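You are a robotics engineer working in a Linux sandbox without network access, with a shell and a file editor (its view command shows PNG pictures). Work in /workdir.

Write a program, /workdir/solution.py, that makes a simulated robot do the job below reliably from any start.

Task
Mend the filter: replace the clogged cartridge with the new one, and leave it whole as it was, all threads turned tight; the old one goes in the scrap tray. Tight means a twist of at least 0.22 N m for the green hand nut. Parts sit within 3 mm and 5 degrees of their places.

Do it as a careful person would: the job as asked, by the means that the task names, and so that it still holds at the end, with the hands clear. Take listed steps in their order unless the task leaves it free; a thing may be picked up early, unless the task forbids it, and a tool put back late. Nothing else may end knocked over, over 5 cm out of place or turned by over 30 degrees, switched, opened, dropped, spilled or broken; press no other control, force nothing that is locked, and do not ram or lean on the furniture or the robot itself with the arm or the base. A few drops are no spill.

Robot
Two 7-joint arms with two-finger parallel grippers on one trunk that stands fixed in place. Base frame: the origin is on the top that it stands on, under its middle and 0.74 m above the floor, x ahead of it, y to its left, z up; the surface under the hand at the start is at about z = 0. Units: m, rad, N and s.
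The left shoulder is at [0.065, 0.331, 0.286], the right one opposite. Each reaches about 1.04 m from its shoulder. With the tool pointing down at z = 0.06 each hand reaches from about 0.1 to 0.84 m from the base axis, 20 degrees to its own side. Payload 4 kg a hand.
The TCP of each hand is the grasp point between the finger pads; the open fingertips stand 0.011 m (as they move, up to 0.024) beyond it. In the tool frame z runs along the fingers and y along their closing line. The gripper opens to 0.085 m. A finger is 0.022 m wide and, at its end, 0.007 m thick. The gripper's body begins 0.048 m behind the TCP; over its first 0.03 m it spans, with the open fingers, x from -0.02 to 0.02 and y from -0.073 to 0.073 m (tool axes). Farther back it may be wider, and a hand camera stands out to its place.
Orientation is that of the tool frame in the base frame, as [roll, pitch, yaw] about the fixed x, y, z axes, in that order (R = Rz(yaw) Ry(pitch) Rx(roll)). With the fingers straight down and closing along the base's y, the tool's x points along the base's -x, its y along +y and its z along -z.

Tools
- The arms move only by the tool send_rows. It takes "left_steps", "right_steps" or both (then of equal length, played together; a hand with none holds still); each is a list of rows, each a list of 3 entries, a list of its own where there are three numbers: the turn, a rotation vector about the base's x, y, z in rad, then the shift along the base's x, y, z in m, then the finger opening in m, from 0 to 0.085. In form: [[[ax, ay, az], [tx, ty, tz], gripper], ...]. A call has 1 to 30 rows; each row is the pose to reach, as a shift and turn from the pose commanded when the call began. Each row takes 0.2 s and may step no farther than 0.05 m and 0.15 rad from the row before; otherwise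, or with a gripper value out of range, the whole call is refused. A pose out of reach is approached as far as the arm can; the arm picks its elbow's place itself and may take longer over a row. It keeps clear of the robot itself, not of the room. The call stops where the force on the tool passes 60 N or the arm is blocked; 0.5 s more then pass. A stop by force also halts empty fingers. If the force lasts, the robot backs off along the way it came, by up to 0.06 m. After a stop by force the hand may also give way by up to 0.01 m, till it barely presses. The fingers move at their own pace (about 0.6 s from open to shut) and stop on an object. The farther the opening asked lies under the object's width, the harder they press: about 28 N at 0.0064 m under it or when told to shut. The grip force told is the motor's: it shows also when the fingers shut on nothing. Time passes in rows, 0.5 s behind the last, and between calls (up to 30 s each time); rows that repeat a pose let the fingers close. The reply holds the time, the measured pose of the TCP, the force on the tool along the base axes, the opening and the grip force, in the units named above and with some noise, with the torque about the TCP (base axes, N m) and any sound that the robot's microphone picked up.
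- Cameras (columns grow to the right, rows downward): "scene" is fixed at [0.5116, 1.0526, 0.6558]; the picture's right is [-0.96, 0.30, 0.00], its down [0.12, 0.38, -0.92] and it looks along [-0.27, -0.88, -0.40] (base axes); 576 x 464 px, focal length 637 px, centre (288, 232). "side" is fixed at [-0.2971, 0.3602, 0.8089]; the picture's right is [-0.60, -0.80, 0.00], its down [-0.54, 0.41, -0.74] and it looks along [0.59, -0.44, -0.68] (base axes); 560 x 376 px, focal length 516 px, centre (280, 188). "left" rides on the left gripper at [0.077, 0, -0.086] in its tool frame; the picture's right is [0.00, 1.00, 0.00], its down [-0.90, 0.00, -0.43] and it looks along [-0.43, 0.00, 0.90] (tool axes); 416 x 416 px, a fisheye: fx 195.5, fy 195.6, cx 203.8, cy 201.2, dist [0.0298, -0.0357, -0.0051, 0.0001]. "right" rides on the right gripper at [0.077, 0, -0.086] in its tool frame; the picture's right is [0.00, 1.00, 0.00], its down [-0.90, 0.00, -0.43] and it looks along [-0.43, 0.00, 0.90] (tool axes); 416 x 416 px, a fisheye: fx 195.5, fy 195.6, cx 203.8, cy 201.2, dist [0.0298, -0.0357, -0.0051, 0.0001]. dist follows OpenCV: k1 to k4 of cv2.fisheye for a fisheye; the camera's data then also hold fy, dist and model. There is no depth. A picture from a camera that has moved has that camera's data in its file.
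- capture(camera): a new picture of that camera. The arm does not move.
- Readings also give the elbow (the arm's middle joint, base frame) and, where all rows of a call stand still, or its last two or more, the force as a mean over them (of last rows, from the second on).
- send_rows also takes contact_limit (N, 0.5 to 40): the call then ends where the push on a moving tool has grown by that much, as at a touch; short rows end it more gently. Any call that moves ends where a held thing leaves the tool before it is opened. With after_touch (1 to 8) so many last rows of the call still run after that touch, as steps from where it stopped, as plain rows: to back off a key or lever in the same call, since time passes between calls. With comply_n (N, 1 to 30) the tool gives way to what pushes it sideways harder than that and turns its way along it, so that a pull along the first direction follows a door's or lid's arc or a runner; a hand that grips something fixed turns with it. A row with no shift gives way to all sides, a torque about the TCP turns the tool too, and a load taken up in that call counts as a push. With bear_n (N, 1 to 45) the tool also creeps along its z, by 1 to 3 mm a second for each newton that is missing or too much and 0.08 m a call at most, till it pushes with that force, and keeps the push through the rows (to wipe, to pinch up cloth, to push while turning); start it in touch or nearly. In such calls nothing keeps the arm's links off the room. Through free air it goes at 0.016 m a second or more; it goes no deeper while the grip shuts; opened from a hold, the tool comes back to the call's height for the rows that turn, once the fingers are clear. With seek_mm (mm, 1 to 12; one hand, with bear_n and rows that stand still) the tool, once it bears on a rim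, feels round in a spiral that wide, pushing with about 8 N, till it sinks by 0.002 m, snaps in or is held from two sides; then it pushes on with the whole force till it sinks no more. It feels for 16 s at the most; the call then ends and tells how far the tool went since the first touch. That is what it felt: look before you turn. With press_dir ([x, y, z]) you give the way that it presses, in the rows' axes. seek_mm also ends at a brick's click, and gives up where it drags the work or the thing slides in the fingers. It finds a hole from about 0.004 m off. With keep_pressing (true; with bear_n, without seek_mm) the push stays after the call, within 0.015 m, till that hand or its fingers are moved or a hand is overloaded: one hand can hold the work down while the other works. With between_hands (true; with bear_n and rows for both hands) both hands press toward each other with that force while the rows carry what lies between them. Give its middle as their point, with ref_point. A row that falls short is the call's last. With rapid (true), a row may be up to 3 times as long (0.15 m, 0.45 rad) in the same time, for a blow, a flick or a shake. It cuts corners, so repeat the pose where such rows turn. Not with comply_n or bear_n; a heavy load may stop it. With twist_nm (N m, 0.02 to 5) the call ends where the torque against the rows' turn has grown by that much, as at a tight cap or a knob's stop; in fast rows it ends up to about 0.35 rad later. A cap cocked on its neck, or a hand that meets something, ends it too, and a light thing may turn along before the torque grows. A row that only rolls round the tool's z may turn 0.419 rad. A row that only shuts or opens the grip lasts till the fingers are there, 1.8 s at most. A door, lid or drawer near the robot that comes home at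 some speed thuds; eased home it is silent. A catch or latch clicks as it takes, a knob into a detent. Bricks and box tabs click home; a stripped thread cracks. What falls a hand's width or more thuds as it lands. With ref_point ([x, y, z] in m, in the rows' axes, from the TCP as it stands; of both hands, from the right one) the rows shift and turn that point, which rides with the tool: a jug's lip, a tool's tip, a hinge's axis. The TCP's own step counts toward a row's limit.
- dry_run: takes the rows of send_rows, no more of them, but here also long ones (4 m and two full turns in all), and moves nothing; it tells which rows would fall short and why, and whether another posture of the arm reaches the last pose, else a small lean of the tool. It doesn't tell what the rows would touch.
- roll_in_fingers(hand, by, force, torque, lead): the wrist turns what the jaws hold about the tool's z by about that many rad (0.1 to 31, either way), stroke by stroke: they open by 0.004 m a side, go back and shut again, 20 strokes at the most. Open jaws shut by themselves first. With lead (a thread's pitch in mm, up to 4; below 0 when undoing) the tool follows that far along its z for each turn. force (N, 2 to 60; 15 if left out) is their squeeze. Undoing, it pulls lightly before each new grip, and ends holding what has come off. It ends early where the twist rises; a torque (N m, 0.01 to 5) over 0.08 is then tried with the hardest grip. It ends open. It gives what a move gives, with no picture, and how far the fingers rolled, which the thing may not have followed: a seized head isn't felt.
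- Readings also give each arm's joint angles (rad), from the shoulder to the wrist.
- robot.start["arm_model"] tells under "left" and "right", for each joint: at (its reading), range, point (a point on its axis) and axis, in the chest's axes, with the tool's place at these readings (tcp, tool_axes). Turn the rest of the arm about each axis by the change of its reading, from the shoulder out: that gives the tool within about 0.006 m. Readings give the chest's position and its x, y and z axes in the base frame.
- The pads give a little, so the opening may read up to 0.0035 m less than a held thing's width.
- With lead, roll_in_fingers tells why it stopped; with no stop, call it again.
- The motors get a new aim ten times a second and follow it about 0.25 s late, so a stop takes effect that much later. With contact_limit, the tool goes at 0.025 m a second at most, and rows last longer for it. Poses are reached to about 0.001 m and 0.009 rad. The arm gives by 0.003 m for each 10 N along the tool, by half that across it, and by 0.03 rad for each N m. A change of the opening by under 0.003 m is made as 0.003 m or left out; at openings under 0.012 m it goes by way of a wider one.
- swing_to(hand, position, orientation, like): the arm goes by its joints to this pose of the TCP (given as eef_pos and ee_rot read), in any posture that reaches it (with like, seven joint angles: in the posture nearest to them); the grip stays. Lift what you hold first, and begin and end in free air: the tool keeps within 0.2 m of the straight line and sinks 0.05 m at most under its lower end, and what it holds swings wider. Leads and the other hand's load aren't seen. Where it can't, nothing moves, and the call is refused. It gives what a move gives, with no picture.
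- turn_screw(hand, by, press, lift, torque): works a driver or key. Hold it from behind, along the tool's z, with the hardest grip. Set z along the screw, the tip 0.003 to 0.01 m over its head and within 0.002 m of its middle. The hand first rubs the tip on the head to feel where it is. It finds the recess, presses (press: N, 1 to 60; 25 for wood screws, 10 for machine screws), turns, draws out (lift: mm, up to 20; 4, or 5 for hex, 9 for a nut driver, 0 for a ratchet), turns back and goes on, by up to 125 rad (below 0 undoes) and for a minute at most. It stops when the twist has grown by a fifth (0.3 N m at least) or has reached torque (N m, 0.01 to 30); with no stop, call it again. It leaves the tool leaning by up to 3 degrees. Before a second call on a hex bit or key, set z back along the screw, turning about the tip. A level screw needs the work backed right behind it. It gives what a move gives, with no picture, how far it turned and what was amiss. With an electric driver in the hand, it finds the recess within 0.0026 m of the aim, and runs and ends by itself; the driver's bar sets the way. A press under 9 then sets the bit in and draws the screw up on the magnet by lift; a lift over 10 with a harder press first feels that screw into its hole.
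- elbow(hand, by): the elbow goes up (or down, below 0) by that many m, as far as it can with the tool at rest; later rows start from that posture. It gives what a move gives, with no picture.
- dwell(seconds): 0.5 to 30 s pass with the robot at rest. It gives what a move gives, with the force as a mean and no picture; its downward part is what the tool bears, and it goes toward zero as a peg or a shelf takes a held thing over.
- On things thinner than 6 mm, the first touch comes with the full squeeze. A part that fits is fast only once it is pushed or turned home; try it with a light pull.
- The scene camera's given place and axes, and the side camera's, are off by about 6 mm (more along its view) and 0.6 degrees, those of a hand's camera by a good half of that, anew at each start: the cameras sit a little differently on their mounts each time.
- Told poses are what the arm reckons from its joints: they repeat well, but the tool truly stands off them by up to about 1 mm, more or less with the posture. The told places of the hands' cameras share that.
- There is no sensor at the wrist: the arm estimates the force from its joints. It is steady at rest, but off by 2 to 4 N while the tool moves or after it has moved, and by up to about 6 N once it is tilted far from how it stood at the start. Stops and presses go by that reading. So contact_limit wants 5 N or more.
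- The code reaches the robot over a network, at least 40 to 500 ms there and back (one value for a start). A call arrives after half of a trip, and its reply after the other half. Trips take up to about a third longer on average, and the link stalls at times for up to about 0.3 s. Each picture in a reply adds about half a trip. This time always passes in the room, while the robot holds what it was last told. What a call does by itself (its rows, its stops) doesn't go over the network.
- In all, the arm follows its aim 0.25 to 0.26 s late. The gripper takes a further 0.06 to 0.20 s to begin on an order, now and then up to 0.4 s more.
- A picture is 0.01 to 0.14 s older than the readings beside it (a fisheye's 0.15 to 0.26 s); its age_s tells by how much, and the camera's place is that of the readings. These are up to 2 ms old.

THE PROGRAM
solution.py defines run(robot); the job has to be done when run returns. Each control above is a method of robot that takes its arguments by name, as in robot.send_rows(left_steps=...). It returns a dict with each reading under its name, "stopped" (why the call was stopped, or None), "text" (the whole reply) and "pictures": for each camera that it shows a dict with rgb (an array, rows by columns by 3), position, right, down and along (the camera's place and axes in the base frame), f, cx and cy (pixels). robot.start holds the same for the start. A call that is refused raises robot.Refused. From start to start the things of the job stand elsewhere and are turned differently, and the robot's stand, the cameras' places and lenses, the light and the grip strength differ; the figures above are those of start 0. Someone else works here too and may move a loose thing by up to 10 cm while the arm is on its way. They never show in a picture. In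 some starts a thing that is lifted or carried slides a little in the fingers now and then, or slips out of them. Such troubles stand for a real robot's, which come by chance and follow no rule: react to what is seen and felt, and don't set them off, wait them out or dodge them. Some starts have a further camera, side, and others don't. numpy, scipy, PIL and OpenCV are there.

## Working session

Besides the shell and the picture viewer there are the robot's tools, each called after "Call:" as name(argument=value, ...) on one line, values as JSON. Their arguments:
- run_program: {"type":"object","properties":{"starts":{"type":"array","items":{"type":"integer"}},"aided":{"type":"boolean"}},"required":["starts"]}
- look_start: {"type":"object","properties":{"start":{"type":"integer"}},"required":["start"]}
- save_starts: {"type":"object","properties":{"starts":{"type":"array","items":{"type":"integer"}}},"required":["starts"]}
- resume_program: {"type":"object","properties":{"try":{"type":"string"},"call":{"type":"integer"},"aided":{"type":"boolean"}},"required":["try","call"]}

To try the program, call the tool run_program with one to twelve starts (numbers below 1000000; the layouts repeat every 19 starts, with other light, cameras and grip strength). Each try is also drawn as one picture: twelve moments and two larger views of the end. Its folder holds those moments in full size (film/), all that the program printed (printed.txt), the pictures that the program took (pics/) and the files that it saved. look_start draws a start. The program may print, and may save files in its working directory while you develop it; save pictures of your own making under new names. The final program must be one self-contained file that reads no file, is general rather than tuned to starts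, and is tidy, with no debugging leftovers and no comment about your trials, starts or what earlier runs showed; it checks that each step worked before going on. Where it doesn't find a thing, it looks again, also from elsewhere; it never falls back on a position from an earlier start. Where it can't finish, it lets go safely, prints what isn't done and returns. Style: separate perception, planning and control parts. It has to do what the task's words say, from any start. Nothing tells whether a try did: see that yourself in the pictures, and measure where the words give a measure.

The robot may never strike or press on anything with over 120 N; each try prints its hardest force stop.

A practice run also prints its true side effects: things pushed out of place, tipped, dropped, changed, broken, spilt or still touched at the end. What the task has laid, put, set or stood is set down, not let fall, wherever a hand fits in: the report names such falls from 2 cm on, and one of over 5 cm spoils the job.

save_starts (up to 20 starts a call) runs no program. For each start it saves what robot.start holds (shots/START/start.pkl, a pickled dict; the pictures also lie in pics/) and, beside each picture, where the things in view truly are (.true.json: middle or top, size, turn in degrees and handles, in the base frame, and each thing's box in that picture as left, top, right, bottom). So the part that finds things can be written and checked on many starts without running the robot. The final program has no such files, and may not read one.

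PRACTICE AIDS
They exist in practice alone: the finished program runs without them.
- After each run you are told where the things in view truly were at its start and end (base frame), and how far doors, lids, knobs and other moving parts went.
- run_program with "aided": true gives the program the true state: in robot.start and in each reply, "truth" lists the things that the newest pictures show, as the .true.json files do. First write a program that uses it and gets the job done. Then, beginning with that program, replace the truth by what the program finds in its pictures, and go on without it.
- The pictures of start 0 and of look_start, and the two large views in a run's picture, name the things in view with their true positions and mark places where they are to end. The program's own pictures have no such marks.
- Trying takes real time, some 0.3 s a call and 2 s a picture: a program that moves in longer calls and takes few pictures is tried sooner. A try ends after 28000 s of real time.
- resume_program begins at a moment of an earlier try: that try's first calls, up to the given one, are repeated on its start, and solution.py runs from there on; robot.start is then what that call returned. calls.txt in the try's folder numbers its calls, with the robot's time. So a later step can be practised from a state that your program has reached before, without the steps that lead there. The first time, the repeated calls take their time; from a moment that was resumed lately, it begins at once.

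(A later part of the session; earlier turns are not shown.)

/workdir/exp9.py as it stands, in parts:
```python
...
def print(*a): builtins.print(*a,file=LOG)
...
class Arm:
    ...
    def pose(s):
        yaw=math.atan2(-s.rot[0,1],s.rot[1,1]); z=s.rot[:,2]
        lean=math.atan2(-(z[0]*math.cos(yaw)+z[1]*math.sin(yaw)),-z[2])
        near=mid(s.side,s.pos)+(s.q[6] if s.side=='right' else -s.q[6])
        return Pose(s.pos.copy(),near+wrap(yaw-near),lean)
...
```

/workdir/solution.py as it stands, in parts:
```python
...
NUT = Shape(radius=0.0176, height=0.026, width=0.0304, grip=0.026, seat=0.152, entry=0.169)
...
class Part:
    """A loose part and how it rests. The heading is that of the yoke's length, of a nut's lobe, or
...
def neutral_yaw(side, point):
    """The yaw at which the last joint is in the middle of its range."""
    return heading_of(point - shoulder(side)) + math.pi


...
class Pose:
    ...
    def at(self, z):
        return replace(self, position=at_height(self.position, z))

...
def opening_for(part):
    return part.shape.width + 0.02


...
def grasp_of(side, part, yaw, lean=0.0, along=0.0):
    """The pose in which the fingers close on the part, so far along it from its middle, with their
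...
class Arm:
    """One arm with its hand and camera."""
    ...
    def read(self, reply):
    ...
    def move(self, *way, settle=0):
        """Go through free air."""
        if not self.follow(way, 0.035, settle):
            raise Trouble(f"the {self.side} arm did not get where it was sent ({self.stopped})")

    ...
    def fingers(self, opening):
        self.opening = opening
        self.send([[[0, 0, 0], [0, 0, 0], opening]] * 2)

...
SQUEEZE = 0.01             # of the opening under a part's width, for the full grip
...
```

Call:
run_program(starts=[215,216,217,218,219,220,221,222,223,224,225,226])

```text
start 215: the program ran to its end; ended at 1025 s after 509 calls; force stops 0; side effects: none; picture: runs/041_start215/film.png
truly, at the start (base frame, m): new cartridge middle [0.321, 0.137, 0.048], turned 69.0 degrees; filter bell middle [0.189, 0.07, 0.101], turned -90.0 degrees; clamp yoke middle [0.189, 0.07, 0.146], turned -90.0 degrees; green hand nut middle [0.189, 0.126, 0.165], turned -90.0 degrees; green hand nut middle [0.189, 0.014, 0.165], turned -90.0 degrees; scrap tray top [0.206, -0.124, 0.004], turned 97.0 degrees; filter leaflet middle [0.522, 0.199, 0.133], turned -94.0 degrees
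truly, at the end (base frame, m): new cartridge middle [0.189, 0.071, 0.088], turned 54.0 degrees; filter bell middle [0.189, 0.069, 0.1], turned -90.0 degrees; clamp yoke middle [0.189, 0.069, 0.146], turned 90.0 degrees; green hand nut middle [0.189, 0.126, 0.165], turned -132.0 degrees; green hand nut middle [0.189, 0.014, 0.165], turned -136.0 degrees; clogged cartridge middle [0.204, -0.127, 0.052], turned -106.0 degrees; scrap tray top [0.206, -0.124, 0.004], turned 97.0 degrees
truly, parts that move: mailer right inner wall turns from 90 (shut) to 0 (open) degrees: 0 at the start, 0 to 0 on the way, 0 at the end
The filter is mended.

start 216: the program ran to its end; ended at 977 s after 510 calls; force stops 0; side effects: none; picture: runs/041_start216/film.png
truly, at the start (base frame, m): new cartridge middle [0.186, 0.186, 0.048], turned -166.0 degrees; filter bell middle [0.189, -0.03, 0.101], turned -90.0 degrees; clamp yoke middle [0.189, -0.03, 0.146], turned -90.0 degrees; green hand nut middle [0.189, 0.026, 0.165], turned -90.0 degrees; green hand nut middle [0.189, -0.086, 0.165], turned -90.0 degrees; scrap tray top [0.211, -0.225, 0.004], turned 68.0 degrees; filter leaflet middle [0.46, 0.198, 0.133], turned -98.0 degrees; scrap tray middle [0.211, -0.225, 0.018], turned -112.0 degrees
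truly, at the end (base frame, m): new cartridge middle [0.189, -0.031, 0.088], turned 179.0 degrees; filter bell middle [0.189, -0.031, 0.1], turned -135.0 degrees; clamp yoke middle [0.19, -0.031, 0.146], turned -90.0 degrees; green hand nut middle [0.189, 0.026, 0.165], turned -135.0 degrees; green hand nut middle [0.189, -0.086, 0.165], turned -132.0 degrees; clogged cartridge middle [0.212, -0.226, 0.052], turned -106.0 degrees; scrap tray top [0.211, -0.225, 0.004], turned 68.0 degrees
The filter is mended.

start 217: the program ran to its end; ended at 901 s after 508 calls; force stops 0; side effects: none; picture: runs/041_start217/film.png
truly, at the start (base frame, m): new cartridge middle [0.157, -0.246, 0.048], turned 153.0 degrees; filter bell middle [0.111, -0.07, 0.101], turned 90.0 degrees; clamp yoke middle [0.111, -0.07, 0.146], turned 90.0 degrees; green hand nut middle [0.111, -0.126, 0.165], turned 90.0 degrees; green hand nut middle [0.111, -0.014, 0.165], turned 90.0 degrees; scrap tray top [0.181, 0.138, 0.004], turned -113.0 degrees; label middle [0.155, -0.575, 0.075], turned 90.0 degrees
truly, at the end (base frame, m): new cartridge middle [0.11, -0.07, 0.088], turned 108.0 degrees; filter bell middle [0.111, -0.07, 0.1], turned 135.0 degrees; clamp yoke middle [0.112, -0.07, 0.146], turned 90.0 degrees; green hand nut middle [0.111, -0.126, 0.165], turned -59.0 degrees; green hand nut middle [0.111, -0.014, 0.165], turned -36.0 degrees; clogged cartridge middle [0.179, 0.142, 0.052], turned 90.0 degrees; scrap tray top [0.181, 0.138, 0.004], turned -113.0 degrees
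The filter is mended.

start 218: the program ran to its end; ended at 925 s after 511 calls; force stops 0; side effects: none; picture: runs/041_start218/film.png
truly, at the start (base frame, m): new cartridge middle [0.162, 0.231, 0.048], turned 64.0 degrees; filter bell middle [0.189, 0.07, 0.101], turned -90.0 degrees; clamp yoke middle [0.189, 0.07, 0.146], turned -90.0 degrees; green hand nut middle [0.189, 0.126, 0.165], turned -90.0 degrees; green hand nut middle [0.189, 0.014, 0.165], turned -90.0 degrees; scrap tray top [0.331, -0.134, 0.004], turned 112.0 degrees; filter leaflet middle [0.456, 0.218, 0.133], turned -78.0 degrees; scrap tray middle [0.331, -0.134, 0.018], turned -68.0 degrees
truly, at the end (base frame, m): new cartridge middle [0.189, 0.07, 0.088], turned 63.0 degrees; filter bell middle [0.19, 0.07, 0.1], turned -105.0 degrees; clamp yoke middle [0.19, 0.07, 0.146], turned -90.0 degrees; green hand nut middle [0.189, 0.126, 0.165], turned -128.0 degrees; green hand nut middle [0.189, 0.014, 0.165], turned 170.0 degrees; clogged cartridge middle [0.327, -0.136, 0.052], turned -90.0 degrees; scrap tray top [0.331, -0.134, 0.004], turned 112.0 degrees
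The filter is mended.

start 219: the program ran to its end; ended at 1069 s after 511 calls; force stops 0; side effects: none; picture: runs/041_start219/film.png
truly, at the start (base frame, m): new cartridge middle [0.213, 0.279, 0.048], turned 68.0 degrees; filter bell middle [0.189, 0.02, 0.101], turned -90.0 degrees; clamp yoke middle [0.189, 0.02, 0.146], turned -90.0 degrees; green hand nut middle [0.189, 0.076, 0.165], turned -90.0 degrees; green hand nut middle [0.189, -0.036, 0.165], turned -90.0 degrees; scrap tray top [0.334, -0.143, 0.004], turned 85.0 degrees; filter leaflet middle [0.472, 0.18, 0.133], turned -85.0 degrees; scrap tray middle [0.334, -0.143, 0.018], turned -95.0 degrees
truly, at the end (base frame, m): new cartridge middle [0.189, 0.02, 0.088], turned 68.0 degrees; filter bell middle [0.19, 0.02, 0.1], turned -90.0 degrees; clamp yoke middle [0.189, 0.02, 0.146], turned -90.0 degrees; green hand nut middle [0.189, 0.076, 0.165], turned 169.0 degrees; green hand nut middle [0.189, -0.036, 0.165], turned -140.0 degrees; clogged cartridge middle [0.334, -0.143, 0.052], turned -90.0 degrees; scrap tray top [0.334, -0.143, 0.004], turned 85.0 degrees
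truly, parts that move: mailer right inner wall turns from 90 (shut) to 0 (open) degrees: 0 at the start, 0 to 0 on the way, 0 at the end; mailer right wall top turns from 90 (shut) to 0 (open) degrees: 0 at the start, 0 to 0 on the way, 0 at the end
The filter is mended.

start 220: the program ran to its end; ended at 940 s after 523 calls; force stops 0; side effects: none; picture: runs/041_start220/film.png
truly, at the start (base frame, m): new cartridge middle [0.224, -0.007, 0.048], turned 88.0 degrees; filter bell middle [0.139, 0.02, 0.101], turned -90.0 degrees; clamp yoke middle [0.139, 0.02, 0.146], turned -90.0 degrees; green hand nut middle [0.139, 0.076, 0.165], turned -90.0 degrees; green hand nut middle [0.139, -0.036, 0.165], turned -90.0 degrees; scrap tray top [0.068, -0.155, 0.004], turned 84.0 degrees; filter leaflet middle [0.39, 0.119, 0.133], turned -87.0 degrees
truly, at the end (base frame, m): new cartridge middle [0.138, 0.02, 0.088], turned 73.0 degrees; filter bell middle [0.14, 0.02, 0.1], turned -105.0 degrees; clamp yoke middle [0.139, 0.021, 0.146], turned -90.0 degrees; green hand nut middle [0.139, 0.076, 0.165], turned -138.0 degrees; green hand nut middle [0.139, -0.036, 0.165], turned 157.0 degrees; clogged cartridge middle [0.067, -0.158, 0.052], turned -61.0 degrees; scrap tray top [0.068, -0.155, 0.004], turned 84.0 degrees
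The filter is mended.

start 221: the program ran to its end; ended at 1084 s after 513 calls; force stops 0; side effects: none; picture: runs/041_start221/film.png
truly, at the start (base frame, m): new cartridge middle [0.133, 0.182, 0.048], turned 174.0 degrees; filter bell middle [0.139, 0.02, 0.101], turned -90.0 degrees; clamp yoke middle [0.139, 0.02, 0.146], turned -90.0 degrees; green hand nut middle [0.139, 0.076, 0.165], turned -90.0 degrees; green hand nut middle [0.139, -0.036, 0.165], turned -90.0 degrees; scrap tray top [0.034, -0.164, 0.004], turned 123.0 degrees; filter leaflet middle [0.393, 0.262, 0.133], turned -85.0 degrees
truly, at the end (base frame, m): new cartridge middle [0.138, 0.02, 0.088], turned -156.0 degrees; filter bell middle [0.139, 0.02, 0.1], turned -91.0 degrees; clamp yoke middle [0.139, 0.02, 0.146], turned -90.0 degrees; green hand nut middle [0.139, 0.076, 0.165], turned -140.0 degrees; green hand nut middle [0.139, -0.036, 0.165], turned -143.0 degrees; clogged cartridge middle [0.035, -0.169, 0.052], turned 179.0 degrees; scrap tray top [0.034, -0.164, 0.004], turned 123.0 degrees
The filter is mended.

start 222: the program ran to its end; ended at 1058 s after 509 calls; force stops 0; side effects: none; picture: runs/041_start222/film.png
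truly, at the start (base frame, m): new cartridge middle [0.077, 0.153, 0.048], turned -16.0 degrees; filter bell middle [0.189, 0.07, 0.101], turned -90.0 degrees; clamp yoke middle [0.189, 0.07, 0.146], turned -90.0 degrees; green hand nut middle [0.189, 0.126, 0.165], turned -90.0 degrees; green hand nut middle [0.189, 0.014, 0.165], turned -90.0 degrees; scrap tray top [0.328, -0.13, 0.004], turned 94.0 degrees; filter leaflet middle [0.422, 0.21, 0.133], turned -100.0 degrees
truly, at the end (base frame, m): new cartridge middle [0.188, 0.07, 0.088], turned 14.0 degrees; filter bell middle [0.189, 0.07, 0.1], turned -120.0 degrees; clamp yoke middle [0.19, 0.07, 0.146], turned -90.0 degrees; green hand nut middle [0.189, 0.126, 0.165], turned 170.0 degrees; green hand nut middle [0.189, 0.014, 0.165], turned 167.0 degrees; clogged cartridge middle [0.332, -0.132, 0.052], turned -90.0 degrees; scrap tray top [0.328, -0.13, 0.004], turned 94.0 degrees
The filter is mended.

start 223: the program ran to its end; ended at 1015 s after 518 calls; force stops 0; side effects: none; picture: runs/041_start223/film.png
truly, at the start (base frame, m): new cartridge middle [0.057, 0.237, 0.048], turned 146.0 degrees; filter bell middle [0.189, 0.07, 0.101], turned -90.0 degrees; clamp yoke middle [0.189, 0.07, 0.146], turned -90.0 degrees; green hand nut middle [0.189, 0.126, 0.165], turned -90.0 degrees; green hand nut middle [0.189, 0.014, 0.165], turned -90.0 degrees; scrap tray top [0.225, -0.172, 0.004], turned 82.0 degrees; filter leaflet middle [0.393, 0.228, 0.133], turned -71.0 degrees; scrap tray middle [0.225, -0.172, 0.018], turned -98.0 degrees
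truly, at the end (base frame, m): new cartridge middle [0.189, 0.07, 0.088], turned 177.0 degrees; filter bell middle [0.189, 0.07, 0.1], turned -106.0 degrees; clamp yoke middle [0.189, 0.069, 0.146], turned -90.0 degrees; green hand nut middle [0.189, 0.126, 0.165], turned 176.0 degrees; green hand nut middle [0.189, 0.014, 0.165], turned -140.0 degrees; clogged cartridge middle [0.228, -0.174, 0.052], turned -105.0 degrees; scrap tray top [0.225, -0.172, 0.004], turned 82.0 degrees
The filter is mended.

start 224: the program ran to its end; ended at 1128 s after 547 calls; force stops 0; side effects: none; picture: runs/041_start224/film.png
truly, at the start (base frame, m): new cartridge middle [0.218, 0.196, 0.048], turned -93.0 degrees; filter bell middle [0.189, -0.03, 0.101], turned -90.0 degrees; clamp yoke middle [0.189, -0.03, 0.146], turned -90.0 degrees; green hand nut middle [0.189, 0.026, 0.165], turned -90.0 degrees; green hand nut middle [0.189, -0.086, 0.165], turned -90.0 degrees; scrap tray top [0.294, -0.255, 0.004], turned 88.0 degrees; filter leaflet middle [0.437, 0.134, 0.133], turned -82.0 degrees
truly, at the end (base frame, m): new cartridge middle [0.189, -0.031, 0.088], turned -108.0 degrees; filter bell middle [0.19, -0.03, 0.1], turned -91.0 degrees; clamp yoke middle [0.189, -0.031, 0.146], turned -90.0 degrees; green hand nut middle [0.189, 0.026, 0.165], turned 156.0 degrees; green hand nut middle [0.189, -0.086, 0.165], turned -86.0 degrees; clogged cartridge middle [0.3, -0.254, 0.052], turned -111.0 degrees; scrap tray top [0.294, -0.255, 0.004], turned 88.0 degrees
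truly, parts that move: mailer right inner wall turns from 90 (shut) to 0 (open) degrees: 0 at the start, 0 to 0 on the way, 0 at the end
Trouble: the yoke slipped out of the fingers.
The filter is mended.

start 225: the program ran to its end; ended at 1097 s after 555 calls; force stops 0; side effects: none; picture: runs/041_start225/film.png
truly, at the start (base frame, m): new cartridge middle [0.039, 0.185, 0.048], turned 7.0 degrees; filter bell middle [0.189, 0.07, 0.101], turned -90.0 degrees; clamp yoke middle [0.189, 0.07, 0.146], turned -90.0 degrees; green hand nut middle [0.189, 0.126, 0.165], turned -90.0 degrees; green hand nut middle [0.189, 0.014, 0.165], turned -90.0 degrees; scrap tray top [0.128, -0.152, 0.004], turned 71.0 degrees; filter leaflet middle [0.485, 0.19, 0.133], turned -102.0 degrees; scrap tray middle [0.128, -0.152, 0.018], turned -109.0 degrees
truly, at the end (base frame, m): new cartridge middle [0.189, 0.07, 0.088], turned -83.0 degrees; filter bell middle [0.189, 0.07, 0.1], turned -76.0 degrees; clamp yoke middle [0.189, 0.07, 0.146], turned -90.0 degrees; green hand nut middle [0.189, 0.126, 0.165], turned -172.0 degrees; green hand nut middle [0.189, 0.014, 0.165], turned -140.0 degrees; clogged cartridge middle [0.126, -0.151, 0.052], turned -91.0 degrees; scrap tray top [0.128, -0.152, 0.004], turned 71.0 degrees
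truly, parts that move: mailer right inner wall turns from 90 (shut) to 0 (open) degrees: 0 at the start, 0 to 0 on the way, 0 at the end; mailer right lid wing turns from 90 (shut) to 0 (open) degrees: 0 at the start, 0 to 0 on the way, 0 at the end; mailer right wall top turns from 90 (shut) to 0 (open) degrees: 0 at the start, 0 to 0 on the way, 0 at the end; mailer right back ear turns from 90 (shut) to 0 (open) degrees: 0 at the start, 0 to 0 on the way, 0 at the end; mailer right outer wall turns from 90 (shut) to 0 (open) degrees: -0 at the start, -0 to -0 on the way, -0 at the end
Trouble: the fingers did not close on the left nut.
The filter is mended.

start 226: the program ran to its end; ended at 1018 s after 504 calls; force stops 0; side effects: none; picture: runs/041_start226/film.png
truly, at the start (base frame, m): new cartridge middle [0.135, -0.212, 0.048], turned 41.0 degrees; filter bell middle [0.111, -0.07, 0.101], turned 90.0 degrees; clamp yoke middle [0.111, -0.07, 0.146], turned 90.0 degrees; green hand nut middle [0.111, -0.126, 0.165], turned 90.0 degrees; green hand nut middle [0.111, -0.014, 0.165], turned 90.0 degrees; scrap tray top [0.199, 0.096, 0.004], turned -115.0 degrees; label middle [0.155, -0.575, 0.075], turned 90.0 degrees; scrap tray middle [0.199, 0.096, 0.018], turned 65.0 degrees
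truly, at the end (base frame, m): new cartridge middle [0.11, -0.07, 0.088], turned -18.0 degrees; filter bell middle [0.112, -0.069, 0.1], turned 105.0 degrees; clamp yoke middle [0.111, -0.069, 0.146], turned 90.0 degrees; green hand nut middle [0.111, -0.126, 0.165], turned -41.0 degrees; green hand nut middle [0.111, -0.014, 0.165], turned -28.0 degrees; clogged cartridge middle [0.196, 0.097, 0.052], turned 89.0 degrees; scrap tray top [0.199, 0.096, 0.004], turned -115.0 degrees
The filter is mended.
```

View /workdir/runs/041_start224/film.png

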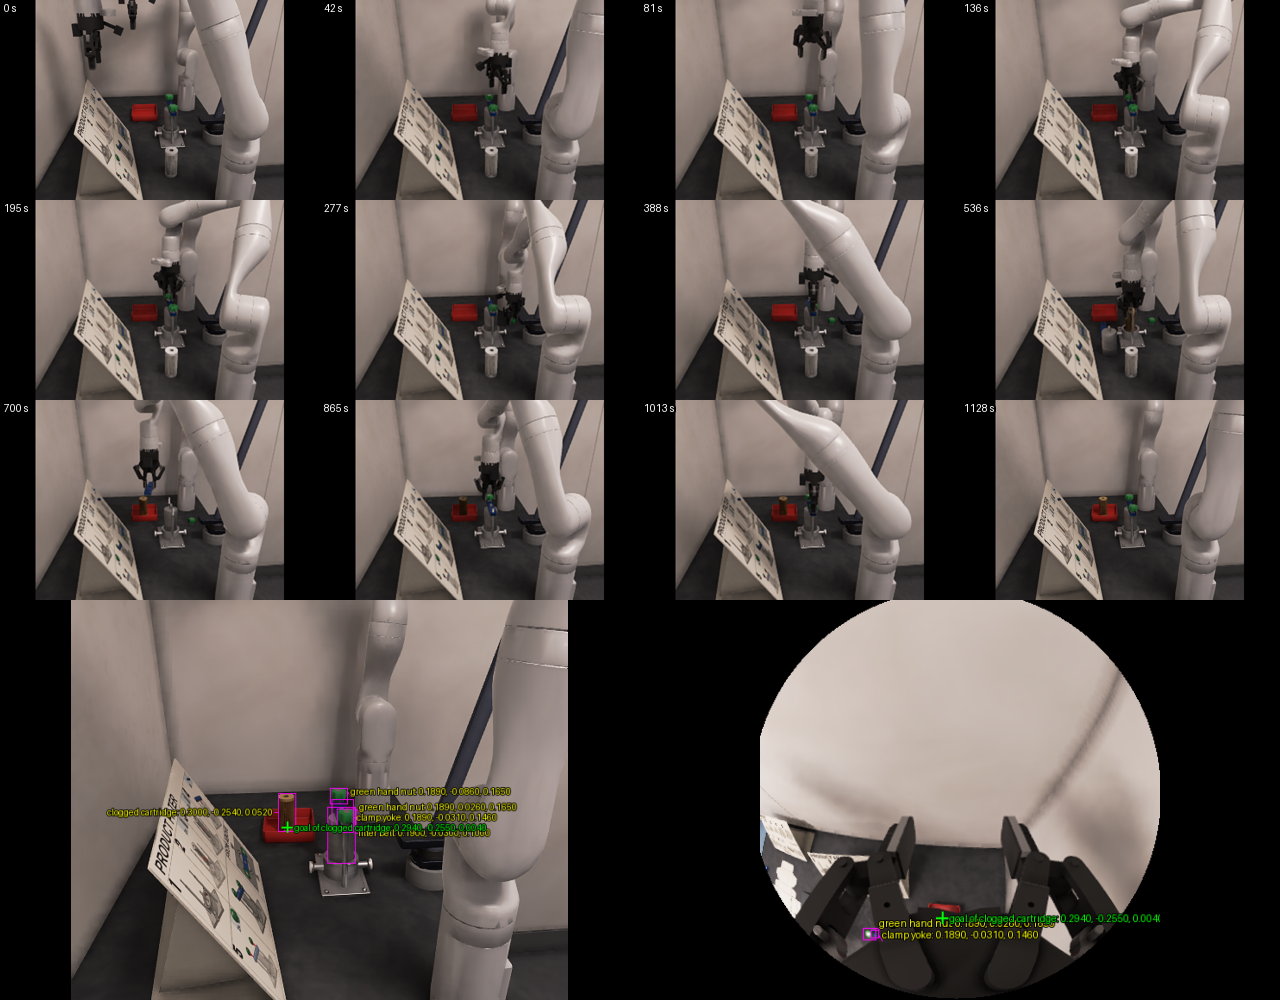

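```bash
cd /workdir; cat /tmp/m.py; for s in 224 225; do ls runs/041_start$s/pics/*.png | sed 's/.*\///' | sort -n | tr '\n' ' '; echo; done; tail -60 runs/041_start224/calls.txt | tr '\n' ';'; cat src/e_control.py
```

```text
import sys,glob,cv2,numpy as np,os
d,cols,size,a,b,out=sys.argv[1],*map(int,sys.argv[2:6]),sys.argv[6]
F=sorted(glob.glob(f'runs/{d}/pics/*.png'),key=lambda f:int(os.path.basename(f).split('_')[0]))[a:b]
ims=[]
for f in F:
    im=cv2.resize(cv2.imread(f),(size,size),interpolation=cv2.INTER_AREA); cv2.putText(im,os.path.basename(f)[:-4],(3,14),0,0.45,(0,255,255),1); ims.append(im)
while len(ims)%cols: ims.append(ims[0]*0)
cv2.imwrite(out,np.vstack([np.hstack(ims[i:i+cols]) for i in range(0,len(ims),cols)])); print(len(F))
000_left.png 000_right.png 000_scene.png 000_side.png 007_right.png 011_right.png 014_right.png 021_right.png 025_right.png 028_right.png 032_right.png 036_right.png 043_left.png 046_left.png 050_left.png 055_left.png 059_left.png 062_left.png 066_left.png 070_left.png 077_left.png 161_left.png 165_left.png 243_left.png 247_left.png 252_left.png 263_left.png 267_left.png 282_left.png 286_left.png 291_left.png 296_left.png 301_left.png 309_right.png 313_right.png 323_right.png 330_left.png 344_left.png 348_left.png 352_left.png 361_left.png 365_left.png 369_left.png 373_left.png 377_left.png 388_left.png 392_left.png 396_left.png 474_left.png 479_left.png 483_left.png 487_left.png 492_left.png 497_left.png 501_left.png 570_left.png 575_left.png 584_left.png 589_left.png 598_left.png 602_left.png 604_left.png 
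000_left.png 000_right.png 000_scene.png 000_side.png 007_right.png 011_right.png 016_right.png 020_right.png 023_right.png 027_right.png 030_right.png 039_left.png 042_left.png 046_left.png 052_left.png 056_left.png 059_left.png 063_left.png 066_left.png 071_left.png 156_left.png 160_left.png 238_left.png 242_left.png 246_left.png 257_left.png 261_left.png 276_left.png 280_left.png 284_left.png 289_left.png 295_left.png 303_right.png 307_right.png 317_right.png 325_left.png 338_left.png 343_left.png 347_left.png 355_left.png 358_left.png 361_left.png 365_left.png 368_left.png 373_left.png 377_left.png 381_left.png 459_left.png 463_left.png 474_left.png 479_left.png 484_left.png 492_right.png 496_right.png 572_right.png 581_left.png 590_left.png 595_left.png 604_left.png 608_left.png 609_left.png 
488 1033.1 s send_rows;489 1037.0 s send_rows;490 1039.2 s send_rows;491 1043.3 s send_rows;492 1044.5 s send_rows;493 1046.2 s send_rows;494 1050.0 s send_rows;495 1052.3 s send_rows;496 1056.2 s send_rows;497 1057.4 s send_rows;498 1059.1 s send_rows;499 1060.2 s send_rows;500 1061.3 s send_rows;501 1062.4 s send_rows;502 1063.4 s send_rows;503 1064.5 s send_rows;504 1065.6 s send_rows;505 1066.7 s send_rows;506 1067.8 s send_rows;507 1068.8 s send_rows;508 1069.9 s send_rows;509 1071.2 s send_rows;510 1072.3 s send_rows;511 1073.8 s send_rows;512 1075.4 s send_rows;513 1075.8 s capture;514 1076.5 s dry_run;515 1077.5 s send_rows;516 1079.2 s elbow;517 1083.2 s send_rows;518 1083.5 s capture;519 1087.0 s send_rows;520 1088.3 s send_rows;521 1089.8 s send_rows;522 1090.9 s send_rows;523 1092.0 s send_rows;524 1093.0 s send_rows;525 1094.5 s send_rows;526 1096.1 s send_rows;527 1096.5 s capture;528 1097.1 s dry_run;529 1098.2 s send_rows;530 1101.0 s elbow;531 1104.2 s send_rows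;532 1104.5 s capture;533 1108.0 s send_rows;534 1109.3 s send_rows;535 1111.3 s send_rows;536 1112.4 s send_rows;537 1113.5 s send_rows;538 1114.5 s send_rows;539 1116.0 s send_rows;540 1117.7 s send_rows;541 1118.0 s capture;542 1118.7 s dry_run;543 1119.9 s send_rows;544 1122.7 s send_rows;545 1123.1 s capture;546 1123.8 s capture;547 1127.5 s swing_to;# ---------------------------------------------------------------------------------------------
# Control
# ---------------------------------------------------------------------------------------------

LINKS = np.array([UPPER_ARM, FOREARM, WRIST_BEHIND])
PARKED = (0.05, -0.1, 0.6, 1.65)                # the first, second, fourth and sixth joints
READY = (0.45, 0.05, 1.25, math.pi - 1.3)
TOUCH = 6.0                # N that count as a touch
ROWS_PER_CALL = 20


class Arm:
    """One arm with its hand and camera."""

    def __init__(self, robot, side):
        self.robot, self.side = robot, side
        self.mount = np.zeros(6)
        self.opening = WIDEST
        self.hold = None
        self.width = OWN_WIDTH     # how far to its side there is room for the elbow
        self.read(robot.start)

    def read(self, reply):
        def reading(name):
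            return np.array(reply[f"{self.side}_{name}"], float)

        self.position, self.elbow = reading("eef_pos"), reading("elbow")
        self.axes = Rotation.from_euler("xyz", reading("ee_rot")).as_matrix()
        self.gap = float(reading("finger_gap"))
        self.twist = reading("torque")[2]  # dbg
        yaw = math.atan2(-self.axes[0, 1], self.axes[1, 1])
        rough = neutral_yaw(self.side, self.position) - SIDES[self.side] * reading("joint angles")[6]
        self.pose = Pose(self.position, rough + wrap(yaw - rough),
                         math.atan2(-self.axes[:, 2] @ level(yaw), -self.axes[2, 2]))
        self.stopped = reply.get("stopped")
        note_reply(self, reply)  # dbg

    def call(self, control, **arguments):
        try:
            return getattr(self.robot, control)(**arguments)
        except self.robot.Refused as refusal:
            raise Trouble(f"the {self.side} arm refused a move: {refusal}") from refusal

    def send(self, rows, **limits):
        self.read(self.call("send_rows", **{f"{self.side}_steps": rows}, **limits))
        if self.hold and not self.holds(self.hold.part):
            part, self.hold = self.hold.part, None
            part.lose(self.position)
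            raise Trouble(f"the {part.name} slipped out of the fingers")

    def holds(self, part):
        return (-0.003 if part.upright else -0.0065) < self.gap - part.width < 0.012

    def rows(self, poses, position, axes):
        return [[Rotation.from_matrix(pose.axes @ axes.T).as_rotvec().tolist(),
                 (pose.position - position).tolist(), self.opening] for pose in poses]

    def follow(self, way, step, settle, **limits):
        """Go through the poses; False where it was stopped or fell short."""
        poses = path([self.pose, *way], step, 0.13) + [way[-1]] * settle
        position, axes = self.position, self.axes
        for first in range(0, len(poses), ROWS_PER_CALL):
            some = poses[first:first + ROWS_PER_CALL]
            self.send(self.rows(some, position, axes), **limits)
            position, axes = some[-1].position, some[-1].axes
            if self.stopped or np.linalg.norm(self.position - position) > 0.012:
                return False
        return True

    def move(self, *way, settle=0):
        """Go through free air."""
        if not self.follow(way, 0.035, settle):
            raise Trouble(f"the {self.side} arm did not get where it was sent ({self.stopped})")

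    def feel(self, goal, step=0.003, limit=TOUCH):
        """Go slowly toward the goal; True if it touched something on the way."""
        return not self.follow([goal], step, 0, contact_limit=limit)

    def reaches(self, way):
        """Whether the arm can go this way, and has room for its elbow."""
        out = max(elbow_out(self.side, pose) for pose in path(way[:1] + way, 0.03, 0.3))
        if out > max(self.width, elbow_out(self.side, self.pose.at(way[0].position[2])) + 0.005):
            return False
        poses = path([self.pose, *way], 0.05, 0.2)
        rows = self.rows(poses[::-math.ceil(len(poses) / 30)][::-1], self.position, self.axes)
        text = self.call("dry_run", **{f"{self.side}_steps": rows})["text"]
        if "every row is in reach" not in text: log("    dry", text[:200])  # dbg
        return "every row is in reach" in text

    def fingers(self, opening):
        self.opening = opening
        self.send([[[0, 0, 0], [0, 0, 0], opening]] * 2)

    def roll(self, angle):
        """Turn about the vertical."""
        count = max(1, math.ceil(abs(angle) / 0.41))
        self.send([[[0, 0, angle * (row + 1) / count], [0, 0, 0], self.opening] for row in range(count)])

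    def look(self):
        return View(self.call("capture", camera=self.side)["pictures"][self.side], self.mount)

    def rise(self):
        """Get above all things. Where the hand cannot go straight up, it is drawn in and uprighted."""
        for share in (0.0, 0.5, 1.0):
            if self.position[2] > 0.32:
                return
            outward = level(heading_of(self.position - shoulder(self.side)))
            place = self.position + share * (0.35 - apart(self.position, shoulder(self.side))) * outward
            self.follow([Pose(at_height(place, 0.33), self.pose.yaw, (1 - share) * self.pose.lean)], 0.035, 0)
            if self.stopped:
                break
        if self.position[2] < 0.25:
            raise Trouble(f"the {self.side} arm cannot rise ({self.stopped})")

    def swing(self, posture):
        """Rise, and go to a posture in which the whole arm stands in one upright plane."""
        self.rise()
        self.mind_elbow()
        inward, *bends = posture
        heading, slopes = -SIDES[self.side] * inward, np.cumsum(bends)
        position = shoulder(self.side) + level(heading) * (LINKS @ np.sin(slopes)) + UP * (LINKS @ np.cos(slopes))
        axes = Pose(position, heading + math.pi, math.pi - slopes[-1]).axes
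        self.read(self.call("swing_to", hand=self.side, position=position.tolist(),
                            orientation=Rotation.from_matrix(axes).as_euler("xyz").tolist(),
                            like=[inward, bends[0], 0, bends[1], 0, bends[2], 0]))
        if np.linalg.norm(self.position - position) > 0.03:
            raise Trouble(f"the {self.side} arm could not swing round ({self.stopped})")

    def mind_elbow(self):
        """Bring the elbow back over the arm if it has wandered sideways."""
        wrist = self.position - WRIST_BEHIND * self.axes[:, 2]
        sideways = level(heading_of(wrist - shoulder(self.side)) + math.pi / 2)
        if abs((self.elbow - shoulder(self.side)) @ sideways) > 0.1:
            log("    elbow", self.elbow)  # dbg
            self.read(self.call("elbow", hand=self.side, by=0.2))
```

```bash
cd /workdir && python /tmp/m.py 041_start224 5 300 37 47 v/a.png && python /tmp/m.py 041_start225 5 300 45 55 v/b.png && cp final_v5.py solution.py && cat >> solution.py <<'EOF'


def run(robot):
    arm = Arm(robot, "left")
    def truth(y):
        reply = robot.capture(camera="scene")
        return [(t["centre"], t.get("yaw")) for t in reply.get("truth", []) if "nut" in t["name"] and abs(t["centre"][1] - y) < 0.02]
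    for y, yaw in ((-0.086, -86), (0.026, 156)):
        nut = Part("nut", NUT, "green", np.array([0.189, y, 0.165]), math.radians(yaw))
        grasp = grasp_of("left", nut, neutral_yaw("left", nut.centre))
        arm.opening = opening_for(nut)
        arm.move(arm.pose.at(0.26), grasp.at(0.26), settle=2)
        arm.move(grasp, settle=1)
        arm.fingers(nut.width - SQUEEZE)
        print("nut", y, "gripped, gap %.1f" % (arm.gap * 1000), truth(y))
        for _ in range(6):
            reply = robot.send_rows(left_steps=[[[0, 0, -0.06], [0, 0, 0], arm.opening]] * 3)
            arm.read(reply)
            print("   twist %.2f gap %.1f" % (reply["left_torque"][2], arm.gap * 1000), truth(y))
        arm.fingers(opening_for(nut))
        arm.move(arm.pose.at(0.26))
EOF
grep -n "def grasp_of" -A12 solution.py
```

```text
10
10
796:def grasp_of(side, part, yaw, lean=0.0, along=0.0):
797-    """The pose in which the fingers close on the part, so far along it from its middle, with their
798-    tips clear of what it rests on."""
799-    point = part.centre + along * part.line
800-    if part.upright:
801-        point = at_height(point, part.foot + part.shape.grip)
802-    grasp = Pose.of(side, point, yaw, lean)
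803-    floor = point[2] - replace(part, pitch=UPRIGHT).half_height if part.shape is YOKE and part.pitch else part.foot
804-    tips = point[2] - finger_reach(part.width) * math.cos(lean) - 0.011 * abs(math.sin(lean))
805-    return grasp.shifted(-grasp.axes[:, 2] * max(0.0, floor + 0.002 - tips) / math.cos(lean))
806-
807-
808-def palm_is_clear(part, grasp):
```

Call:
resume_program(try="041_start224", call=546, aided=true)

```text
start 224: the program ran to its end; ended at 1167 s after 36 calls; force stops 0; side effects: none; picture: runs/042_start224/film.png
truly, at the start (base frame, m): new cartridge middle [0.218, 0.196, 0.048], turned -93.0 degrees; filter bell middle [0.189, -0.03, 0.101], turned -90.0 degrees; clamp yoke middle [0.189, -0.03, 0.146], turned -90.0 degrees; green hand nut middle [0.189, 0.026, 0.165], turned -90.0 degrees; green hand nut middle [0.189, -0.086, 0.165], turned -90.0 degrees; scrap tray top [0.294, -0.255, 0.004], turned 88.0 degrees; filter leaflet middle [0.437, 0.134, 0.133], turned -82.0 degrees
truly, at the end (base frame, m): new cartridge middle [0.189, -0.031, 0.088], turned -108.0 degrees; filter bell middle [0.19, -0.03, 0.1], turned -91.0 degrees; clamp yoke middle [0.189, -0.031, 0.146], turned -90.0 degrees; green hand nut middle [0.189, 0.026, 0.165], turned 156.0 degrees; green hand nut middle [0.189, -0.086, 0.165], turned -87.0 degrees; clogged cartridge middle [0.3, -0.254, 0.052], turned -111.0 degrees; scrap tray top [0.294, -0.255, 0.004], turned 88.0 degrees; filter leaflet middle [0.437, 0.134, 0.133], turned -82.0 degrees; scrap tray middle [0.294, -0.255, 0.018], turned -92.0 degrees
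truly, parts that move: mailer right inner wall turns from 90 (shut) to 0 (open) degrees: 0 at the start, 0 to 0 on the way, 0 at the end
nut -0.086 gripped, gap 33.6 [([0.189, -0.086, 0.165], -86.0)]
   twist 0.14 gap 32.8 [([0.189, -0.086, 0.165], -86.0)]
   twist -0.26 gap 32.0 [([0.189, -0.086, 0.165], -86.0)]
   twist -0.25 gap 30.8 [([0.189, -0.086, 0.165], -85.0)]
   twist 0.47 gap 30.4 [([0.189, -0.086, 0.165], -85.0)]
   twist 0.93 gap 31.2 [([0.189, -0.086, 0.165], -86.0)]
   twist 0.68 gap 32.0 [([0.189, -0.086, 0.165], -87.0)]
nut 0.026 gripped, gap 34.0 [([0.189, 0.026, 0.165], 156.0)]
   twist 0.08 gap 33.6 [([0.189, 0.026, 0.165], 156.0)]
   twist -0.16 gap 32.8 [([0.189, 0.026, 0.165], 156.0)]
   twist 0.08 gap 32.0 [([0.189, 0.026, 0.165], 156.0)]
   twist -0.35 gap 30.8 [([0.189, 0.026, 0.165], 156.0)]
   twist 0.60 gap 30.4 [([0.189, 0.026, 0.165], 156.0)]
   twist 0.89 gap 31.2 [([0.189, 0.026, 0.165], 156.0)]
```

```bash
cd /workdir && cp final_v5.py solution.py && cmp solution.py runs/041_start224/solution.py && echo restored
```

```text
restored
```

View /workdir/v/a.png

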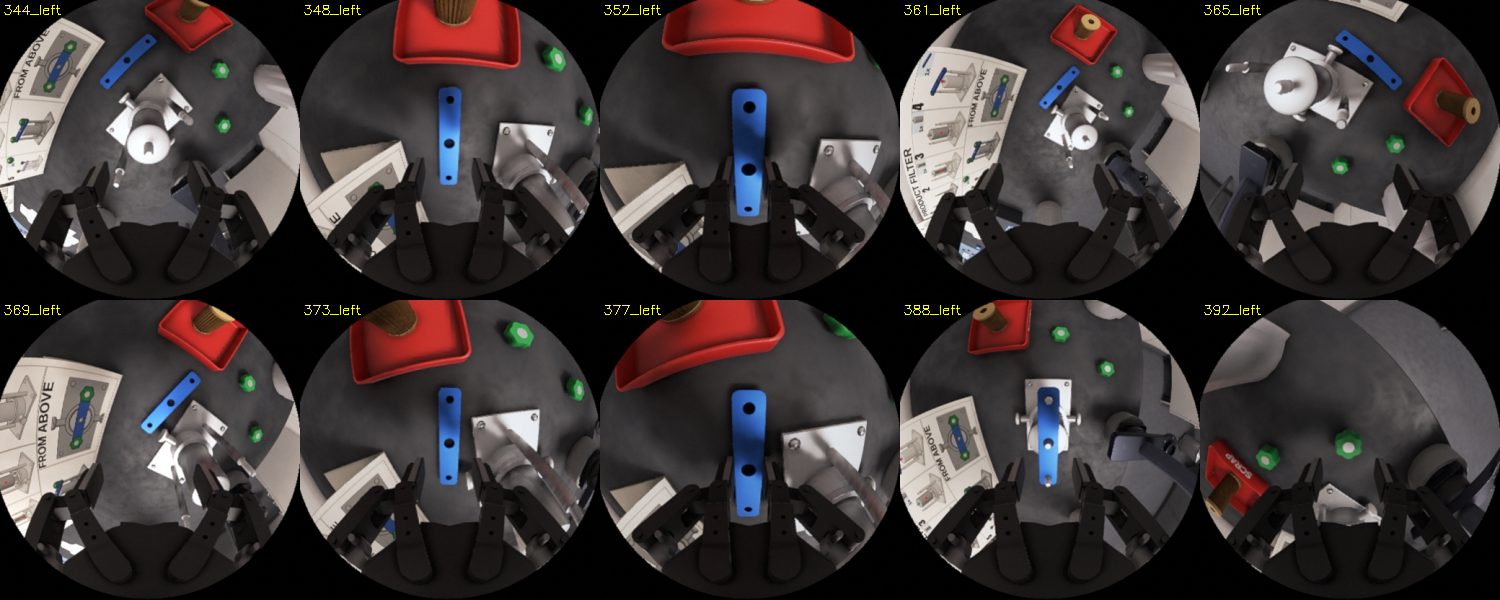

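View /workdir/v/b.png

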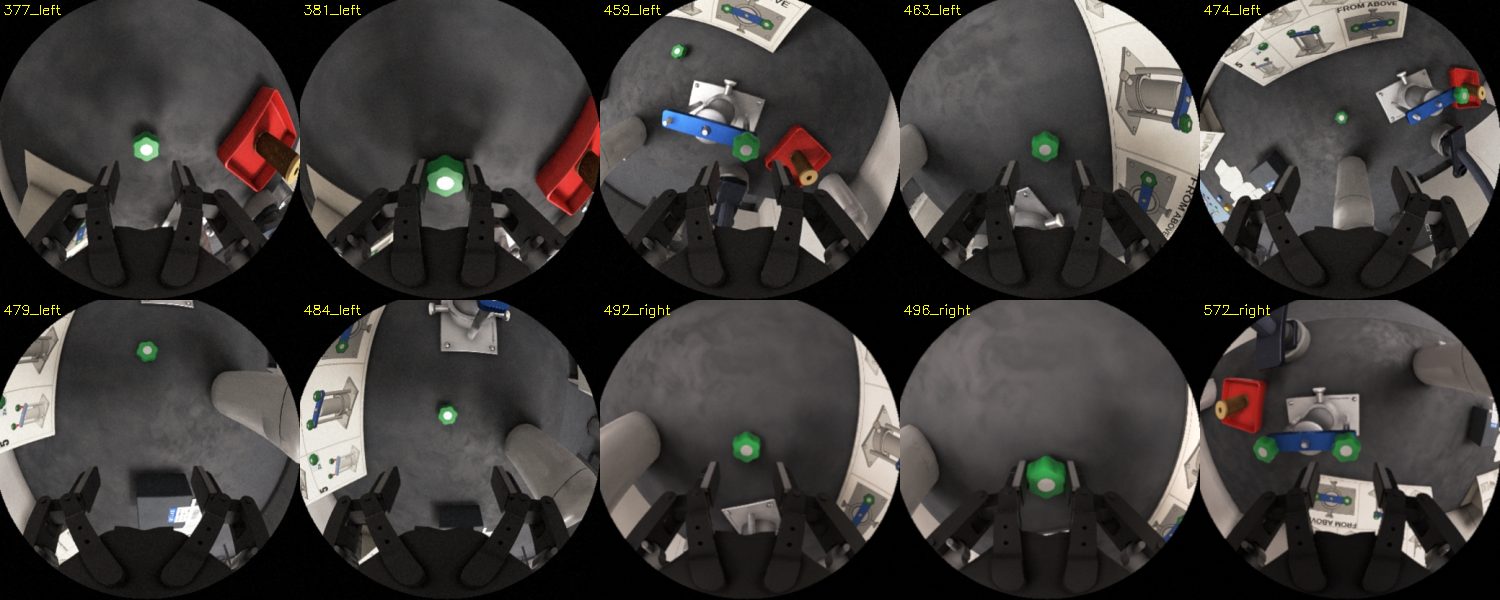

